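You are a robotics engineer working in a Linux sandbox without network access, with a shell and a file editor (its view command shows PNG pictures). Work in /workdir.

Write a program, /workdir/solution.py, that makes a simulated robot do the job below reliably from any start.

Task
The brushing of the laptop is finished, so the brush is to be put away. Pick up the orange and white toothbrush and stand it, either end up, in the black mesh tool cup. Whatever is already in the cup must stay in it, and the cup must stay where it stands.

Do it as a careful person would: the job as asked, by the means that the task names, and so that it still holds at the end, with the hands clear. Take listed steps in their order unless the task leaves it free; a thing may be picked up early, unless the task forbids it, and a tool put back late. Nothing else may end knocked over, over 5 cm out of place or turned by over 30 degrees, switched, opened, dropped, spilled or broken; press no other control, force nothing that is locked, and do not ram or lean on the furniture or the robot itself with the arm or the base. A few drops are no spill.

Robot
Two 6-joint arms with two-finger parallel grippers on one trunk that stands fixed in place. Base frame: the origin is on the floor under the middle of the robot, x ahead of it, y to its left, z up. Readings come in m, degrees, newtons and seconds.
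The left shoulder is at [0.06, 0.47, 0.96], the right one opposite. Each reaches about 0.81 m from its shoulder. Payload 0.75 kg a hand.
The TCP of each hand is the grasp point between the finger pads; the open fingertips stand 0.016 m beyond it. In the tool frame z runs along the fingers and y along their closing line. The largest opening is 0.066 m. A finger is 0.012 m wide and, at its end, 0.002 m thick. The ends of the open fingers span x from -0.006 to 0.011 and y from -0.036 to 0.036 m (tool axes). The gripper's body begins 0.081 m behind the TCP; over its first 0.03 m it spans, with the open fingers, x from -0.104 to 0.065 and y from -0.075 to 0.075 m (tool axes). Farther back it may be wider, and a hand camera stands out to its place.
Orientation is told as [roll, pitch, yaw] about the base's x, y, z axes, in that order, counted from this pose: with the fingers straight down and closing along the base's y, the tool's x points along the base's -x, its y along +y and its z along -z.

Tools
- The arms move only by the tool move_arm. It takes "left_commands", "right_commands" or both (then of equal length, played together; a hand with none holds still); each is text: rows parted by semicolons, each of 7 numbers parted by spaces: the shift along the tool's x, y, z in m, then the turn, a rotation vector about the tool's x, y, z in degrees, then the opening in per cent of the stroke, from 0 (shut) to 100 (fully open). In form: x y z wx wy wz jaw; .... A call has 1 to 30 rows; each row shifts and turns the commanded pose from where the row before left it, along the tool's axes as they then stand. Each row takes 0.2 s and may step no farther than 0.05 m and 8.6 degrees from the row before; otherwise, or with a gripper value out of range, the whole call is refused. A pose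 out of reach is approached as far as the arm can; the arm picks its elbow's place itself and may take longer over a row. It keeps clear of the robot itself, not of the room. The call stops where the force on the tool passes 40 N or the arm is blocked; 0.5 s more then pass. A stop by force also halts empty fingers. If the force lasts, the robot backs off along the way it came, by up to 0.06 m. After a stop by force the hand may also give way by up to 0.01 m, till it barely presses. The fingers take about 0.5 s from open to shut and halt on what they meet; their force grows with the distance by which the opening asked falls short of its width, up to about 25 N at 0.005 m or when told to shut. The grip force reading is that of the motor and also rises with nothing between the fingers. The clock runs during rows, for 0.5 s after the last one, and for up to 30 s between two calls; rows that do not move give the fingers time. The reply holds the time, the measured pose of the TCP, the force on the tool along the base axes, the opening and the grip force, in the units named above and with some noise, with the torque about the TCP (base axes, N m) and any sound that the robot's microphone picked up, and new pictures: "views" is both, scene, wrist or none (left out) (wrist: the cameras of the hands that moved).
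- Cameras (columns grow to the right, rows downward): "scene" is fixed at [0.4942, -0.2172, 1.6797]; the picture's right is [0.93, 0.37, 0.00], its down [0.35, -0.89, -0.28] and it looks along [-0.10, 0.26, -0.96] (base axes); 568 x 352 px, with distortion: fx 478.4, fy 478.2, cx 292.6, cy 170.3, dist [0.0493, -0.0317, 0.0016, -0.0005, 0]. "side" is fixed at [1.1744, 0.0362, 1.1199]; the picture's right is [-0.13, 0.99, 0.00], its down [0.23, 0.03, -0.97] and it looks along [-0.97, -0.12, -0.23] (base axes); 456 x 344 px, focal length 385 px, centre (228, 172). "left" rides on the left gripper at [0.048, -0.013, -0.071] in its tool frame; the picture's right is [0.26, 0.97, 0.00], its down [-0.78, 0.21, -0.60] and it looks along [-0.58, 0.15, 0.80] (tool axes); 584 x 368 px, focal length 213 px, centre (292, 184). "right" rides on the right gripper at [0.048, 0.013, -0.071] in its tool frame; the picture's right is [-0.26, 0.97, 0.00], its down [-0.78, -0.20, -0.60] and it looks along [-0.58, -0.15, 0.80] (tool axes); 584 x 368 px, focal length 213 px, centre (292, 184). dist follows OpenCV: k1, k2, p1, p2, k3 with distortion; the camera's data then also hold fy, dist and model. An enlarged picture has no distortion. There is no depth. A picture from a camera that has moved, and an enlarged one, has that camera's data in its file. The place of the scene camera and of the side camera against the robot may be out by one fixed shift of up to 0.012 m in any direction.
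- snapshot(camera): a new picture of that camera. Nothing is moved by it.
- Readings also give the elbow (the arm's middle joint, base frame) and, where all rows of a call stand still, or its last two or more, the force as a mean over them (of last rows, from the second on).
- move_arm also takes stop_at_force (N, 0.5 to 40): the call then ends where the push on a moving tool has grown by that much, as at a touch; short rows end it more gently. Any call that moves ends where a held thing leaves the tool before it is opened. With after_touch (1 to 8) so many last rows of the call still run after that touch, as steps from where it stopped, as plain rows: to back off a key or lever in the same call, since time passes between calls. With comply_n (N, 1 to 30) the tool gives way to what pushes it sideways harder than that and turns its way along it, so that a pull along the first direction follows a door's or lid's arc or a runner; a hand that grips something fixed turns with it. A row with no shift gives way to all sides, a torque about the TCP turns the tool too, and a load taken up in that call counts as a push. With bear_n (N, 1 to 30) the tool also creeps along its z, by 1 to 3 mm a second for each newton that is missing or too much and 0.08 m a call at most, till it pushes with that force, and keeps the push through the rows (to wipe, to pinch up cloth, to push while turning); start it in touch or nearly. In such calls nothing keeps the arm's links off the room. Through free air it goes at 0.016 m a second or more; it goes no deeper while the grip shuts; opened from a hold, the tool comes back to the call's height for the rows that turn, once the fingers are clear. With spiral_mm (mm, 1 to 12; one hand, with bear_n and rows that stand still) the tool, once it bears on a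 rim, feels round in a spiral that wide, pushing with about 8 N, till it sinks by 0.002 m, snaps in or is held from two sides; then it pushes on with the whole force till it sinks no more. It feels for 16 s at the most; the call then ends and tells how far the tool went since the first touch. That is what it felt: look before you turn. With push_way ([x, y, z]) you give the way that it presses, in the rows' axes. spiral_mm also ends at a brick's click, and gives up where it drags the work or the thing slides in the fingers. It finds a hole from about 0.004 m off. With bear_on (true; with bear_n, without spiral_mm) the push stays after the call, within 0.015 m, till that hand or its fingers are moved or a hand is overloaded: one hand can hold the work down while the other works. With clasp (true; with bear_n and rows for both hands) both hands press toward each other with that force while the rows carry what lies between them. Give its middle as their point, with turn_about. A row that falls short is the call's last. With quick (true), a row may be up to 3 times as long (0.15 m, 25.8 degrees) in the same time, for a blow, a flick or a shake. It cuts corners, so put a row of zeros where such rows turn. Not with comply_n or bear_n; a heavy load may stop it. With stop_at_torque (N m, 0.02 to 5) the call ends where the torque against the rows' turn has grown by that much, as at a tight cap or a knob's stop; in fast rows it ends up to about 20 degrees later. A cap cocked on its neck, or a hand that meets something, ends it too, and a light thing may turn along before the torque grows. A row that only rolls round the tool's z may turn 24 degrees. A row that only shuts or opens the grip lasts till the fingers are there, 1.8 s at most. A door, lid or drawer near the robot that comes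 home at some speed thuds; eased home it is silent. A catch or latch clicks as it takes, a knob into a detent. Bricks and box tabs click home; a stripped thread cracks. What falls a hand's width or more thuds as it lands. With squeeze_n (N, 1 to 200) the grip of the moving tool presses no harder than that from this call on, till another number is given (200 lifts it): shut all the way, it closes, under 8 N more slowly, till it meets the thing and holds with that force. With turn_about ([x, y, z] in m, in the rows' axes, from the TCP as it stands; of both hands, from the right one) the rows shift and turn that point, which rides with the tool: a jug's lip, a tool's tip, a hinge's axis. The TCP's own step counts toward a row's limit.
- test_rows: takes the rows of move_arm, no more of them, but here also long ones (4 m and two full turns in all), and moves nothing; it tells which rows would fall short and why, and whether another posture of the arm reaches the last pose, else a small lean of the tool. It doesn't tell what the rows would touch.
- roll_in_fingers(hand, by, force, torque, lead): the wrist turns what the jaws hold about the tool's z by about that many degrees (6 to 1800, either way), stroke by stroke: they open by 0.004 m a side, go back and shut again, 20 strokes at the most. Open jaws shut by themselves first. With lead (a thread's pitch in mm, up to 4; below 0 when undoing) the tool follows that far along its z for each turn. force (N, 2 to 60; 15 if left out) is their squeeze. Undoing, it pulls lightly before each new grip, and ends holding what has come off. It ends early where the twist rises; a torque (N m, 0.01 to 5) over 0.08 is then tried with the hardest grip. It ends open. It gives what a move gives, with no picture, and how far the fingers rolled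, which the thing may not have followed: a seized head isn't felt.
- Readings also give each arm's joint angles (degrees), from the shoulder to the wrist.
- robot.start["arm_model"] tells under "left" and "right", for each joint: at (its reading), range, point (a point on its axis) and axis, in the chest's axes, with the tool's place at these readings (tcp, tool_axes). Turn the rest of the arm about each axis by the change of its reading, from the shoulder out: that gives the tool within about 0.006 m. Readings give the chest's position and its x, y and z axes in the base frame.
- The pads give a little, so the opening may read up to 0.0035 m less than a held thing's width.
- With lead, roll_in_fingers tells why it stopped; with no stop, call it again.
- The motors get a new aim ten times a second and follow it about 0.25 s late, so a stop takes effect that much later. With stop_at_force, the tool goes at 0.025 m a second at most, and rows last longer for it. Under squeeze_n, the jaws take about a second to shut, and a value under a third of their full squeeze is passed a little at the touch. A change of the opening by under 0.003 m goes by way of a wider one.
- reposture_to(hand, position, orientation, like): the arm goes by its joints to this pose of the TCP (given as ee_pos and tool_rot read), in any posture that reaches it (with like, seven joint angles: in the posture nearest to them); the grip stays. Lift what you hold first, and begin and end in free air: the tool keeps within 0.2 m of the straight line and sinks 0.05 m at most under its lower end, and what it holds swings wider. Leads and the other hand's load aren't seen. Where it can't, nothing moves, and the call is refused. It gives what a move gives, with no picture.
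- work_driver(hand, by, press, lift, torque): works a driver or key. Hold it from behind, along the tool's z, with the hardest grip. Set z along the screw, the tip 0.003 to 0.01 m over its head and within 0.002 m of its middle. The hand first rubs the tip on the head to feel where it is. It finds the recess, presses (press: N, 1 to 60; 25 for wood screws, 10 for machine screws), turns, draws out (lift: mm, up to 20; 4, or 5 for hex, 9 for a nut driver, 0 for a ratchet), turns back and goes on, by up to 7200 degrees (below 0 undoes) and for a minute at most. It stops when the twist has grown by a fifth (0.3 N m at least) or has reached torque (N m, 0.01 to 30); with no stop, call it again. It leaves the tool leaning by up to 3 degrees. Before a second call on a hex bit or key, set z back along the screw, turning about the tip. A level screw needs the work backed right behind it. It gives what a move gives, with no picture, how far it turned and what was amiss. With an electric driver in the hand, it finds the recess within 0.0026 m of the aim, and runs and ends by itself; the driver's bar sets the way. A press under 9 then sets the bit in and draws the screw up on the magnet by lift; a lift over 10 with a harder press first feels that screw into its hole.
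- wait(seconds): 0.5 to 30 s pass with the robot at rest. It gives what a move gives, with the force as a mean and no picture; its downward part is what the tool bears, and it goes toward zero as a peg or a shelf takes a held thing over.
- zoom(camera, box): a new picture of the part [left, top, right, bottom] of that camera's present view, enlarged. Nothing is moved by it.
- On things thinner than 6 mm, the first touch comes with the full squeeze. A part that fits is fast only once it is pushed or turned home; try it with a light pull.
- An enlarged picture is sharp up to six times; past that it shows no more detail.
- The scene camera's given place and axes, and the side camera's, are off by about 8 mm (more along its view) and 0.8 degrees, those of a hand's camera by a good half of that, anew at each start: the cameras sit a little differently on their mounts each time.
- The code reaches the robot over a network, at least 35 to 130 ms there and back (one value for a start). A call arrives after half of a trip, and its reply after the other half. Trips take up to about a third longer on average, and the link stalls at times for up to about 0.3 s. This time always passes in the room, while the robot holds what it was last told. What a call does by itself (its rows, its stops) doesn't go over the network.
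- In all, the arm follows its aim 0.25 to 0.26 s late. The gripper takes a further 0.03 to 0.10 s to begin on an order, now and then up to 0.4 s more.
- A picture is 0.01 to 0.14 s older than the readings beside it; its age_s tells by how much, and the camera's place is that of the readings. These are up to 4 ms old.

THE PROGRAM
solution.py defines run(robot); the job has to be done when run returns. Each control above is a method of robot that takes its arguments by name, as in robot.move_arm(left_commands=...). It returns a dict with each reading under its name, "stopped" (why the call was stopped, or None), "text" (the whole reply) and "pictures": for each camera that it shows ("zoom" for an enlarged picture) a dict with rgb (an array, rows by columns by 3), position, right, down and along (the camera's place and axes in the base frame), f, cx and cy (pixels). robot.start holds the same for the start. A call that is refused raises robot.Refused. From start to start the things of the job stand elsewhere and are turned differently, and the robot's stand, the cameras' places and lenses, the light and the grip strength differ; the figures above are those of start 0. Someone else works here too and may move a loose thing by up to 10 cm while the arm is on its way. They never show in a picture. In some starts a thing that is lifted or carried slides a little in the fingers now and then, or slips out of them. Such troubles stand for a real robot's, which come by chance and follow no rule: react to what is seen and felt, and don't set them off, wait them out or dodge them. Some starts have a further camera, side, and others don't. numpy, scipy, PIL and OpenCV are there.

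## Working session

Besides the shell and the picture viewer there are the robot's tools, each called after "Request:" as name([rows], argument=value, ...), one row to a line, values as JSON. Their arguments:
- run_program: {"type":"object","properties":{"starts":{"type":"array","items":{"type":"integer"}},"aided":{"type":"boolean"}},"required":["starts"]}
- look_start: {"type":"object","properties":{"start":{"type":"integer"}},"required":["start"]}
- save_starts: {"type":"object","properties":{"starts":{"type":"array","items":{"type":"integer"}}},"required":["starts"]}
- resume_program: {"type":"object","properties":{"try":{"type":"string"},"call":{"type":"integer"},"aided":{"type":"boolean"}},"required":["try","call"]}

Start 0 reads:
clock: 0.0
left_ee_pos: [0.2756, 0.0905, 1.0773]
left_tool_rot: [0.6, 0.3, -0.1]
left_ft_force: [1.2, -0.6, -0.4]
left_torque: [0.05, -0.03, -0.04]
left_grip_width: 0.0661
left_finger_force: 0.0
left_joint angles: [60.4, 16.5, 0.0, 64.6, 0.0, 99.6, 60.3]
left_elbow: [0.1305, 0.3458, 1.2314]
right_ee_pos: [0.311, -0.1692, 1.0578]
right_tool_rot: [-0.4, 0.3, 0.0]
right_ft_force: [0.2, -1.2, -0.8]
right_torque: [-0.07, 0.04, 0.02]
right_grip_width: 0.066
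right_finger_force: 0.0
right_joint angles: [50.1, 6.6, 0.0, 82.2, 0.0, 91.7, 50.0]
right_elbow: [0.1198, -0.3987, 1.2504]
chest position: [-0.0, -0.0001, 0.96]
chest axes: [[1.0, -0.0002, 0.0], [0.0002, 1.0, 0.0], [0.0, 0.0, 1.0]]
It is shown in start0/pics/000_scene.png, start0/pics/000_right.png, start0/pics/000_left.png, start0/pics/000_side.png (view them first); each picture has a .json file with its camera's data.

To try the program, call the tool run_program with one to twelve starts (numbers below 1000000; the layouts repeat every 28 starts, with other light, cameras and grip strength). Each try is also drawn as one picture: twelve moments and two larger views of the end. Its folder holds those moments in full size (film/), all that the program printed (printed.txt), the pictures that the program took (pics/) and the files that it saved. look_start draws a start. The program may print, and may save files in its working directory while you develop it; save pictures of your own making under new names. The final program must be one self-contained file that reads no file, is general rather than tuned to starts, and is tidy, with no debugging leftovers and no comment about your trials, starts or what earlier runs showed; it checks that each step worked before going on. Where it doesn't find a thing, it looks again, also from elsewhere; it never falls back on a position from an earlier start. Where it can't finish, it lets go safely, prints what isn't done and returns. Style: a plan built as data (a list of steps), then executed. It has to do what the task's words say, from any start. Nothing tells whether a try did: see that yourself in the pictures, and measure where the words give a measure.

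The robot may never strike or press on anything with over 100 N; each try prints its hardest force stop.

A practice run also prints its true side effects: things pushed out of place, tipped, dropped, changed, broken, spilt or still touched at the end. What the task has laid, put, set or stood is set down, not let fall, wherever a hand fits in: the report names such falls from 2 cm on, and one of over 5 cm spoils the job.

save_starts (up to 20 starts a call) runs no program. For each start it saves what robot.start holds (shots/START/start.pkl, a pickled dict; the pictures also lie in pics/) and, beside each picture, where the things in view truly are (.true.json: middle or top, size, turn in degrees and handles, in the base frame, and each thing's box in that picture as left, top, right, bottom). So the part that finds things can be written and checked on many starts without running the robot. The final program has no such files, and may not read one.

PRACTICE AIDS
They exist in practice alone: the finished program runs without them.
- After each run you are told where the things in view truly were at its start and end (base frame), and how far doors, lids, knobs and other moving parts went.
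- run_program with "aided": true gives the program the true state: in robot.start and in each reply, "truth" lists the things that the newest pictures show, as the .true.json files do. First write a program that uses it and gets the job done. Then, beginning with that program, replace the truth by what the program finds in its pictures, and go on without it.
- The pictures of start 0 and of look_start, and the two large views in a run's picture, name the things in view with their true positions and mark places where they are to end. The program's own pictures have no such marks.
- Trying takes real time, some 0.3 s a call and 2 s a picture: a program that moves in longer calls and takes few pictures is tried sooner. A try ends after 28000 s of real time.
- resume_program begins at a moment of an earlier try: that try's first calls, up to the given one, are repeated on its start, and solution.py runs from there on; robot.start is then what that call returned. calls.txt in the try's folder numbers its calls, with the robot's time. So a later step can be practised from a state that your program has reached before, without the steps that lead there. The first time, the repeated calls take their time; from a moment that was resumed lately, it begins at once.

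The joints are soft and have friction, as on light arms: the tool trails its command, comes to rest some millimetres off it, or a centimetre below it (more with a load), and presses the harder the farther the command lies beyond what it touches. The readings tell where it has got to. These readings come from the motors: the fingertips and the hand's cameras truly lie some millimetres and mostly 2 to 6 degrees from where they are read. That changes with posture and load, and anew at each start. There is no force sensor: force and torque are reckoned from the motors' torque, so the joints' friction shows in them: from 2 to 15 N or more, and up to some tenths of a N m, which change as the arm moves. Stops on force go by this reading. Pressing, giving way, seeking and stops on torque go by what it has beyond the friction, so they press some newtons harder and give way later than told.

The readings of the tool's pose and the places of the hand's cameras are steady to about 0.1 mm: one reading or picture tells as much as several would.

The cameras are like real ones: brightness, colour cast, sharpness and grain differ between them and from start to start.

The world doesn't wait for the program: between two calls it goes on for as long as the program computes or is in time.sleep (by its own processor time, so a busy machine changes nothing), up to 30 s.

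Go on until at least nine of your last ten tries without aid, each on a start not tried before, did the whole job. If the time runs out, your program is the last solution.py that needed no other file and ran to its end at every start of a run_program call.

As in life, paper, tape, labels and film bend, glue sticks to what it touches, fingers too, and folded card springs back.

```bash
cd /workdir; ls -laR . | head -50; for f in start0/pics/*.json; do echo $f; cat $f; echo; done; nproc; python3 -c "import numpy, scipy, cv2, PIL; print(numpy.__version__, scipy.__version__, cv2.__version__, PIL.__version__)"; python3 --version; pip list 2>/dev/null | head -60
```

```text
.:
total 16
drwxr-xr-x  4 agent agent 4096 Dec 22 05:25 .
drwxr-xr-x 22 root  root  4096 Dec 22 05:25 ..
drwxr-xr-x  2 agent agent 4096 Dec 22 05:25 pics
drwxr-xr-x  3 agent agent 4096 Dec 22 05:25 start0

./pics:
total 8
drwxr-xr-x 2 agent agent 4096 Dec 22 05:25 .
drwxr-xr-x 4 agent agent 4096 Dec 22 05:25 ..

./start0:
total 12
drwxr-xr-x 3 agent agent 4096 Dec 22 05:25 .
drwxr-xr-x 4 agent agent 4096 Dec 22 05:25 ..
drwxr-xr-x 2 agent agent 4096 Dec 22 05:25 pics

./start0/pics:
total 1136
drwxr-xr-x 2 agent agent   4096 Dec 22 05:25 .
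drwxr-xr-x 3 agent agent   4096 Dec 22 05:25 ..
-rw-r--r-- 1 agent agent    198 Jan  1  1970 000_left.json
-rw-r--r-- 1 agent agent 303203 Jan  1  1970 000_left.png
-rw-r--r-- 1 agent agent    200 Jan  1  1970 000_right.json
-rw-r--r-- 1 agent agent 310673 Jan  1  1970 000_right.png
-rw-r--r-- 1 agent agent    276 Jan  1  1970 000_scene.json
-rw-r--r-- 1 agent agent 300973 Jan  1  1970 000_scene.png
-rw-r--r-- 1 agent agent    196 Jan  1  1970 000_side.json
-rw-r--r-- 1 agent agent 216219 Jan  1  1970 000_side.png
start0/pics/000_left.json
{"position": [0.2288, 0.0777, 1.1484], "right": [-0.2556, 0.9667, 0.0112], "down": [0.7794, 0.1992, 0.5941], "along": [0.5721, 0.1607, -0.8043], "f": 213.4, "cx": 292.0, "cy": 184.0, "age_s": 0.119}
start0/pics/000_right.json
{"position": [0.2641, -0.1556, 1.1296], "right": [0.254, 0.9672, -0.0091], "down": [0.7796, -0.1992, 0.5937], "along": [0.5724, -0.1579, -0.8046], "f": 213.4, "cx": 292.0, "cy": 184.0, "age_s": 0.129}
start0/pics/000_scene.json
{"position": [0.4942, -0.2172, 1.6797], "right": [0.9305, 0.3664, 0.0], "down": [0.3521, -0.894, -0.2772], "along": [-0.1016, 0.2579, -0.9608], "f": 478.4, "cx": 292.6, "cy": 170.3, "fy": 478.2, "dist": [0.0493, -0.0317, 0.0016, -0.0005, 0], "model": "radial", "age_s": 0.139}
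start0/pics/000_side.json
{"position": [1.1744, 0.0362, 1.1199], "right": [-0.1278, 0.9918, 0.0], "down": [0.227, 0.0293, -0.9735], "along": [-0.9655, -0.1244, -0.2289], "f": 385.0, "cx": 228.0, "cy": 172.0, "age_s": 0.14}
2
2.3.5 1.16.1 4.12.0 12.3.0
Python 3.13.15
```

View /workdir/start0/pics/000_scene.png

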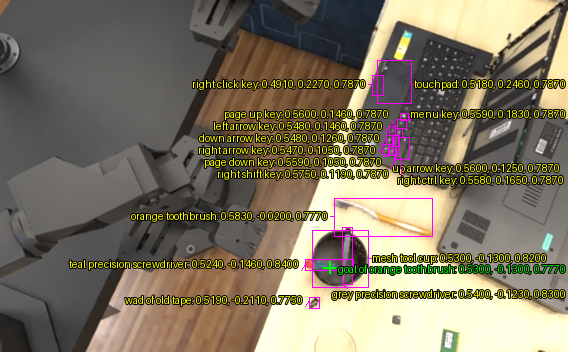

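View /workdir/start0/pics/000_right.png

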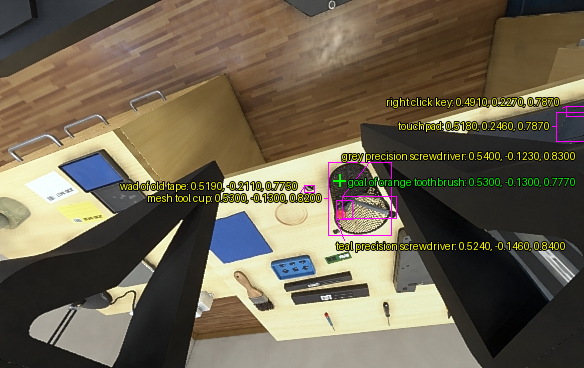

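View /workdir/start0/pics/000_left.png

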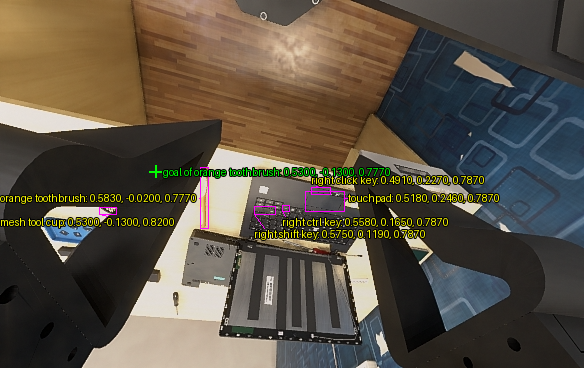

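View /workdir/start0/pics/000_side.png

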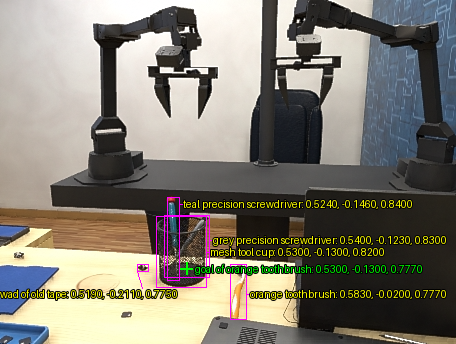

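Request:
save_starts(starts=[0,1,2,3,4,5,6,7,8,9,10,11,12,13,14,15,16,17,18,19])

```text
shots/0: start.pkl, pics/000_scene.true.json, pics/000_right.true.json, pics/000_left.true.json, pics/000_side.true.json
shots/1: start.pkl, pics/000_scene.true.json, pics/000_right.true.json, pics/000_left.true.json, pics/000_side.true.json
shots/2: start.pkl, pics/000_scene.true.json, pics/000_right.true.json, pics/000_left.true.json, pics/000_side.true.json
shots/3: start.pkl, pics/000_scene.true.json, pics/000_right.true.json, pics/000_left.true.json, pics/000_side.true.json
shots/4: start.pkl, pics/000_scene.true.json, pics/000_right.true.json, pics/000_left.true.json, pics/000_side.true.json
shots/5: start.pkl, pics/000_scene.true.json, pics/000_right.true.json, pics/000_left.true.json, pics/000_side.true.json
shots/6: start.pkl, pics/000_scene.true.json, pics/000_right.true.json, pics/000_left.true.json, pics/000_side.true.json
shots/7: start.pkl, pics/000_scene.true.json, pics/000_right.true.json, pics/000_left.true.json, pics/000_side.true.json
shots/8: start.pkl, pics/000_scene.true.json, pics/000_right.true.json, pics/000_left.true.json, pics/000_side.true.json
shots/9: start.pkl, pics/000_scene.true.json, pics/000_right.true.json, pics/000_left.true.json, pics/000_side.true.json
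shots/10: start.pkl, pics/000_scene.true.json, pics/000_right.true.json, pics/000_left.true.json, pics/000_side.true.json
shots/11: start.pkl, pics/000_scene.true.json, pics/000_right.true.json, pics/000_left.true.json, pics/000_side.true.json
shots/12: start.pkl, pics/000_scene.true.json, pics/000_right.true.json, pics/000_left.true.json, pics/000_side.true.json
shots/13: start.pkl, pics/000_scene.true.json, pics/000_right.true.json, pics/000_left.true.json, pics/000_side.true.json
shots/14: start.pkl, pics/000_scene.true.json, pics/000_right.true.json, pics/000_left.true.json, pics/000_side.true.json
shots/15: start.pkl, pics/000_scene.true.json, pics/000_right.true.json, pics/000_left.true.json, pics/000_side.true.json
shots/16: start.pkl, pics/000_scene.true.json, pics/000_right.true.json, pics/000_left.true.json, pics/000_side.true.json
shots/17: start.pkl, pics/000_scene.true.json, pics/000_right.true.json, pics/000_left.true.json, pics/000_side.true.json
shots/18: start.pkl, pics/000_scene.true.json, pics/000_right.true.json, pics/000_left.true.json, pics/000_side.true.json
shots/19: start.pkl, pics/000_scene.true.json, pics/000_right.true.json, pics/000_left.true.json, pics/000_side.true.json
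```

Request:
save_starts(starts=[20,21,22,23,24,25,26,27,28,29,30,31,32,33,34,35,36,37,38,39])

```text
shots/20: start.pkl, pics/000_scene.true.json, pics/000_right.true.json, pics/000_left.true.json, pics/000_side.true.json
shots/21: start.pkl, pics/000_scene.true.json, pics/000_right.true.json, pics/000_left.true.json, pics/000_side.true.json
shots/22: start.pkl, pics/000_scene.true.json, pics/000_right.true.json, pics/000_left.true.json, pics/000_side.true.json
shots/23: start.pkl, pics/000_scene.true.json, pics/000_right.true.json, pics/000_left.true.json, pics/000_side.true.json
shots/24: start.pkl, pics/000_scene.true.json, pics/000_right.true.json, pics/000_left.true.json, pics/000_side.true.json
shots/25: start.pkl, pics/000_scene.true.json, pics/000_right.true.json, pics/000_left.true.json, pics/000_side.true.json
shots/26: start.pkl, pics/000_scene.true.json, pics/000_right.true.json, pics/000_left.true.json, pics/000_side.true.json
shots/27: start.pkl, pics/000_scene.true.json, pics/000_right.true.json, pics/000_left.true.json, pics/000_side.true.json
shots/28: start.pkl, pics/000_scene.true.json, pics/000_right.true.json, pics/000_left.true.json, pics/000_side.true.json
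shots/29: start.pkl, pics/000_scene.true.json, pics/000_right.true.json, pics/000_left.true.json, pics/000_side.true.json
shots/30: start.pkl, pics/000_scene.true.json, pics/000_right.true.json, pics/000_left.true.json, pics/000_side.true.json
shots/31: start.pkl, pics/000_scene.true.json, pics/000_right.true.json, pics/000_left.true.json, pics/000_side.true.json
shots/32: start.pkl, pics/000_scene.true.json, pics/000_right.true.json, pics/000_left.true.json, pics/000_side.true.json
shots/33: start.pkl, pics/000_scene.true.json, pics/000_right.true.json, pics/000_left.true.json, pics/000_side.true.json
shots/34: start.pkl, pics/000_scene.true.json, pics/000_right.true.json, pics/000_left.true.json, pics/000_side.true.json
shots/35: start.pkl, pics/000_scene.true.json, pics/000_right.true.json, pics/000_left.true.json, pics/000_side.true.json
shots/36: start.pkl, pics/000_scene.true.json, pics/000_right.true.json, pics/000_left.true.json, pics/000_side.true.json
shots/37: start.pkl, pics/000_scene.true.json, pics/000_right.true.json, pics/000_left.true.json, pics/000_side.true.json
shots/38: start.pkl, pics/000_scene.true.json, pics/000_right.true.json, pics/000_left.true.json, pics/000_side.true.json
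shots/39: start.pkl, pics/000_scene.true.json, pics/000_right.true.json, pics/000_left.true.json, pics/000_side.true.json
```

```bash
cd /workdir; ls -R shots/0; cat shots/0/pics/000_scene.true.json; echo; python3 -c "
import pickle
s=pickle.load(open('shots/0/start.pkl','rb'))
for k,v in s.items():
    if k=='pictures':
        for c,p in v.items(): print(c,{a:(b.shape if hasattr(b,'shape') else b) for a,b in p.items()})
    else: print(k,repr(v))
"
```

```text
shots/0:
pics
start.pkl

shots/0/pics:
000_left.json
000_left.png
000_left.true.json
000_right.json
000_right.png
000_right.true.json
000_scene.json
000_scene.png
000_scene.true.json
000_side.json
000_side.png
000_side.true.json
{"time_s": 0.0, "things": [{"name": "orange toothbrush", "centre": [0.583, -0.02, 0.777], "size": [0.19, 0.015, 0.019], "yaw": -177.0, "tilt": 83, "foot_top_z": [0.767, 0.787], "box": [334, 198, 432, 236]}, {"name": "mesh tool cup", "centre": [0.53, -0.13, 0.82], "size": [0.088, 0.088, 0.101], "yaw": -90.0, "tilt": 0, "foot_top_z": [0.77, 0.871], "box": [312, 230, 368, 287]}, {"name": "teal precision screwdriver", "centre": [0.524, -0.146, 0.84], "size": [0.014, 0.014, 0.156], "yaw": -98.0, "tilt": 33, "foot_top_z": [0.769, 0.91], "box": [305, 259, 353, 270]}, {"name": "grey precision screwdriver", "centre": [0.54, -0.123, 0.83], "size": [0.011, 0.011, 0.139], "yaw": -143.0, "tilt": 36, "foot_top_z": [0.77, 0.891], "box": [342, 227, 352, 284]}, {"name": "wad of old tape", "centre": [0.519, -0.211, 0.775], "corners": [[0.526, -0.206, 0.774], [0.517, -0.203, 0.775], [0.514, -0.22, 0.773], [0.516, -0.222, 0.773]], "top_z": 0.781, "box": [309, 297, 319, 308]}, {"name": "right click key", "centre": [0.491, 0.227, 0.787], "handles": [[0.49, 0.227, 0.788]], "moves": "slides", "axis": [0.0, 0.0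, -1.0], "now": -0.0, "shut_open": [0.0, 0.001], "box": [372, 75, 383, 95]}, {"name": "right arrow key", "centre": [0.547, 0.105, 0.787], "handles": [[0.547, 0.105, 0.788]], "moves": "slides", "axis": [0.0, 0.0, -1.0], "now": -0.0, "shut_open": [0.0, 0.001], "box": [382, 144, 389, 154]}, {"name": "down arrow key", "centre": [0.548, 0.126, 0.787], "handles": [[0.548, 0.126, 0.788]], "moves": "slides", "axis": [0.0, 0.0, -1.0], "now": -0.0, "shut_open": [0.0, 0.001], "box": [386, 135, 393, 144]}, {"name": "left arrow key", "centre": [0.548, 0.146, 0.787], "handles": [[0.548, 0.146, 0.788]], "moves": "slides", "axis": [0.0, 0.0, -1.0], "now": -0.0, "shut_open": [0.0, 0.001], "box": [389, 126, 397, 135]}, {"name": "page down key", "centre": [0.559, 0.105, 0.787], "handles": [[0.559, 0.105, 0.788]], "moves": "slides", "axis": [0.0, 0.0, -1.0], "now": -0.0, "shut_open": [0.0, 0.001], "box": [388, 146, 396, 155]}, {"name": "up arrow key", "centre": [0.56, 0.125, 0.787], "handles": [[0.56, 0.125, 0.788]], "moves": "slides", "axis": [0.0, 0.0, -1.0], "now": -0.0, "shut_open": [0.0, 0.001], "box": [392, 137, 399, 146]}, {"name": "touchpad", "centre": [0.518, 0.246, 0.787], "handles": [[0.518, 0.246, 0.788]], "moves": "slides", "axis": [0.0, 0.0, -1.0], "now": -0.0, "shut_open": [0.0, 0.001], "box": [377, 60, 411, 103]}, {"name": "page up key", "centre": [0.56, 0.146, 0.787], "handles": [[0.56, 0.146, 0.788]], "moves": "slides", "axis": [0.0, 0.0, -1.0], "now": -0.0, "shut_open": [0.0, 0.001], "box": [395, 128, 402, 137]}, {"name": "right ctrl key", "centre": [0.558, 0.165, 0.787], "handles": [[0.558, 0.165, 0.788]], "moves": "slides", "axis": [0.0, 0.0, -1.0], "now": -0.0, "shut_open": [0.0, 0.001], "box": [397, 119, 406, 128]}, {"name": "menu key", "centre": [0.559, 0.183, 0.787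], "handles": [[0.559, 0.183, 0.788]], "moves": "slides", "axis": [0.0, 0.0, -1.0], "now": -0.0, "shut_open": [0.0, 0.001], "box": [400, 113, 408, 120]}, {"name": "right shift key", "centre": [0.575, 0.119, 0.787], "handles": [[0.575, 0.119, 0.788]], "moves": "slides", "axis": [0.0, 0.0, -1.0], "now": -0.0, "shut_open": [0.0, 0.001], "box": [395, 137, 409, 159]}]}
stopped None
text 'clock: 0.0\nleft_ee_pos: [0.2756, 0.0905, 1.0773]\nleft_tool_rot: [0.6, 0.3, -0.1]\nleft_ft_force: [1.2, -0.6, -0.4]\nleft_torque: [0.05, -0.03, -0.04]\nleft_grip_width: 0.0661\nleft_finger_force: 0.0\nleft_joint angles: [60.4, 16.5, 0.0, 64.6, 0.0, 99.6, 60.3]\nleft_elbow: [0.1305, 0.3458, 1.2314]\nright_ee_pos: [0.311, -0.1692, 1.0578]\nright_tool_rot: [-0.4, 0.3, 0.0]\nright_ft_force: [0.2, -1.2, -0.8]\nright_torque: [-0.07, 0.04, 0.02]\nright_grip_width: 0.066\nright_finger_force: 0.0\nright_joint angles: [50.1, 6.6, 0.0, 82.2, 0.0, 91.7, 50.0]\nright_elbow: [0.1198, -0.3987, 1.2504]\nchest position: [-0.0, -0.0001, 0.96]\nchest axes: [[1.0, -0.0002, 0.0], [0.0002, 1.0, 0.0], [0.0, 0.0, 1.0]]'
clock 0.0
left_ee_pos [0.2756, 0.0905, 1.0773]
left_tool_rot [0.6, 0.3, -0.1]
left_ft_force [1.2, -0.6, -0.4]
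left_torque [0.05, -0.03, -0.04]
left_grip_width 0.0661
left_finger_force 0.0
left_joint angles [60.4, 16.5, 0.0, 64.6, 0.0, 99.6, 60.3]
left_elbow [0.1305, 0.3458, 1.2314]
right_ee_pos [0.311, -0.1692, 1.0578]
right_tool_rot [-0.4, 0.3, 0.0]
right_ft_force [0.2, -1.2, -0.8]
right_torque [-0.07, 0.04, 0.02]
right_grip_width 0.066
right_finger_force 0.0
right_joint angles [50.1, 6.6, 0.0, 82.2, 0.0, 91.7, 50.0]
right_elbow [0.1198, -0.3987, 1.2504]
chest position [-0.0, -0.0001, 0.96]
chest axes [[1.0, -0.0002, 0.0], [0.0002, 1.0, 0.0], [0.0, 0.0, 1.0]]
scene {'position': (3,), 'right': (3,), 'down': (3,), 'along': (3,), 'f': 478.4, 'cx': 292.6, 'cy': 170.3, 'fy': 478.2, 'dist': (5,), 'model': 'radial', 'age_s': 0.139, 'rgb': (352, 568, 3)}
right {'position': (3,), 'right': (3,), 'down': (3,), 'along': (3,), 'f': 213.4, 'cx': 292.0, 'cy': 184.0, 'age_s': 0.129, 'rgb': (368, 584, 3)}
left {'position': (3,), 'right': (3,), 'down': (3,), 'along': (3,), 'f': 213.4, 'cx': 292.0, 'cy': 184.0, 'age_s': 0.119, 'rgb': (368, 584, 3)}
side {'position': (3,), 'right': (3,), 'down': (3,), 'along': (3,), 'f': 385.0, 'cx': 228.0, 'cy': 172.0, 'age_s': 0.14, 'rgb': (344, 456, 3)}
arm_model {'left': {'at': [60.38, 16.54, 0.0, 64.55, 0.01, 99.6, 60.26], 'range': [[-175.0, 175.0], [-104.0, 70.0], [0.0, 0.0], [2.0, 178.0], [-175.0, 175.0], [-105.0, 126.0], [-175.0, 175.0]], 'point': [[0.06, 0.47, -0.0481], [0.06, 0.47, 0.0], [0.06, 0.47, 0.0], [0.1304, 0.3461, 0.2706], [0.2281, 0.1744, 0.3016], [0.2769, 0.0885, 0.3171], [0.2763, 0.0896, 0.2123]], 'axis': [[0.0, 0.0, -1.0], [0.8693, 0.4942, 0.0], [0.0, 0.0, 0.0], [0.8693, 0.4942, 0.0], [-0.4883, 0.8588, -0.1548], [0.8693, 0.4942, -0.0001], [0.0061, -0.0104, 0.9999]], 'slides': [False, False, False, False, False, False, False], 'tcp': [0.2758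, 0.0906, 0.1174], 'tool_axes': [[-1.0, 0.0012, 0.0053], [0.0013, 0.9999, 0.0104], [-0.0053, 0.0104, -0.9999]]}, 'right': {'at': [50.15, 6.63, 0.0, 82.16, 0.01, 91.74, 50.04], 'range': [[-175.0, 175.0], [-104.0, 70.0], [0.0, 0.0], [2.0, 178.0], [-175.0, 175.0], [-105.0, 126.0], [-175.0, 175.0]], 'point': [[0.06, -0.47, -0.048], [0.06, -0.47, 0.0], [0.06, -0.47, 0.0], [0.1201, -0.398, 0.2911], [0.2483, -0.2445, 0.2953], [0.3123, -0.1677, 0.2974], [0.3117, -0.1685, 0.1927]], 'axis': [[0.0, 0.0, 1.0], [-0.7677, 0.6408, 0.0], [0.0, 0.0, 0.0], [-0.7677, 0.6408, 0.0], [0.6407, 0.7675, 0.021], [-0.7677, 0.6408, 0.0001], [-0.0062, -0.0072, -1.0]], 'slides': [False, False, False, False, False, False, False], 'tcp': [0.3112, -0.1692, 0.0977], 'tool_axes': [[-1.0, -0.0011, 0.0054], [-0.0011, 1.0, -0.0072], [-0.0054, -0.0072, -1.0]]}}
```

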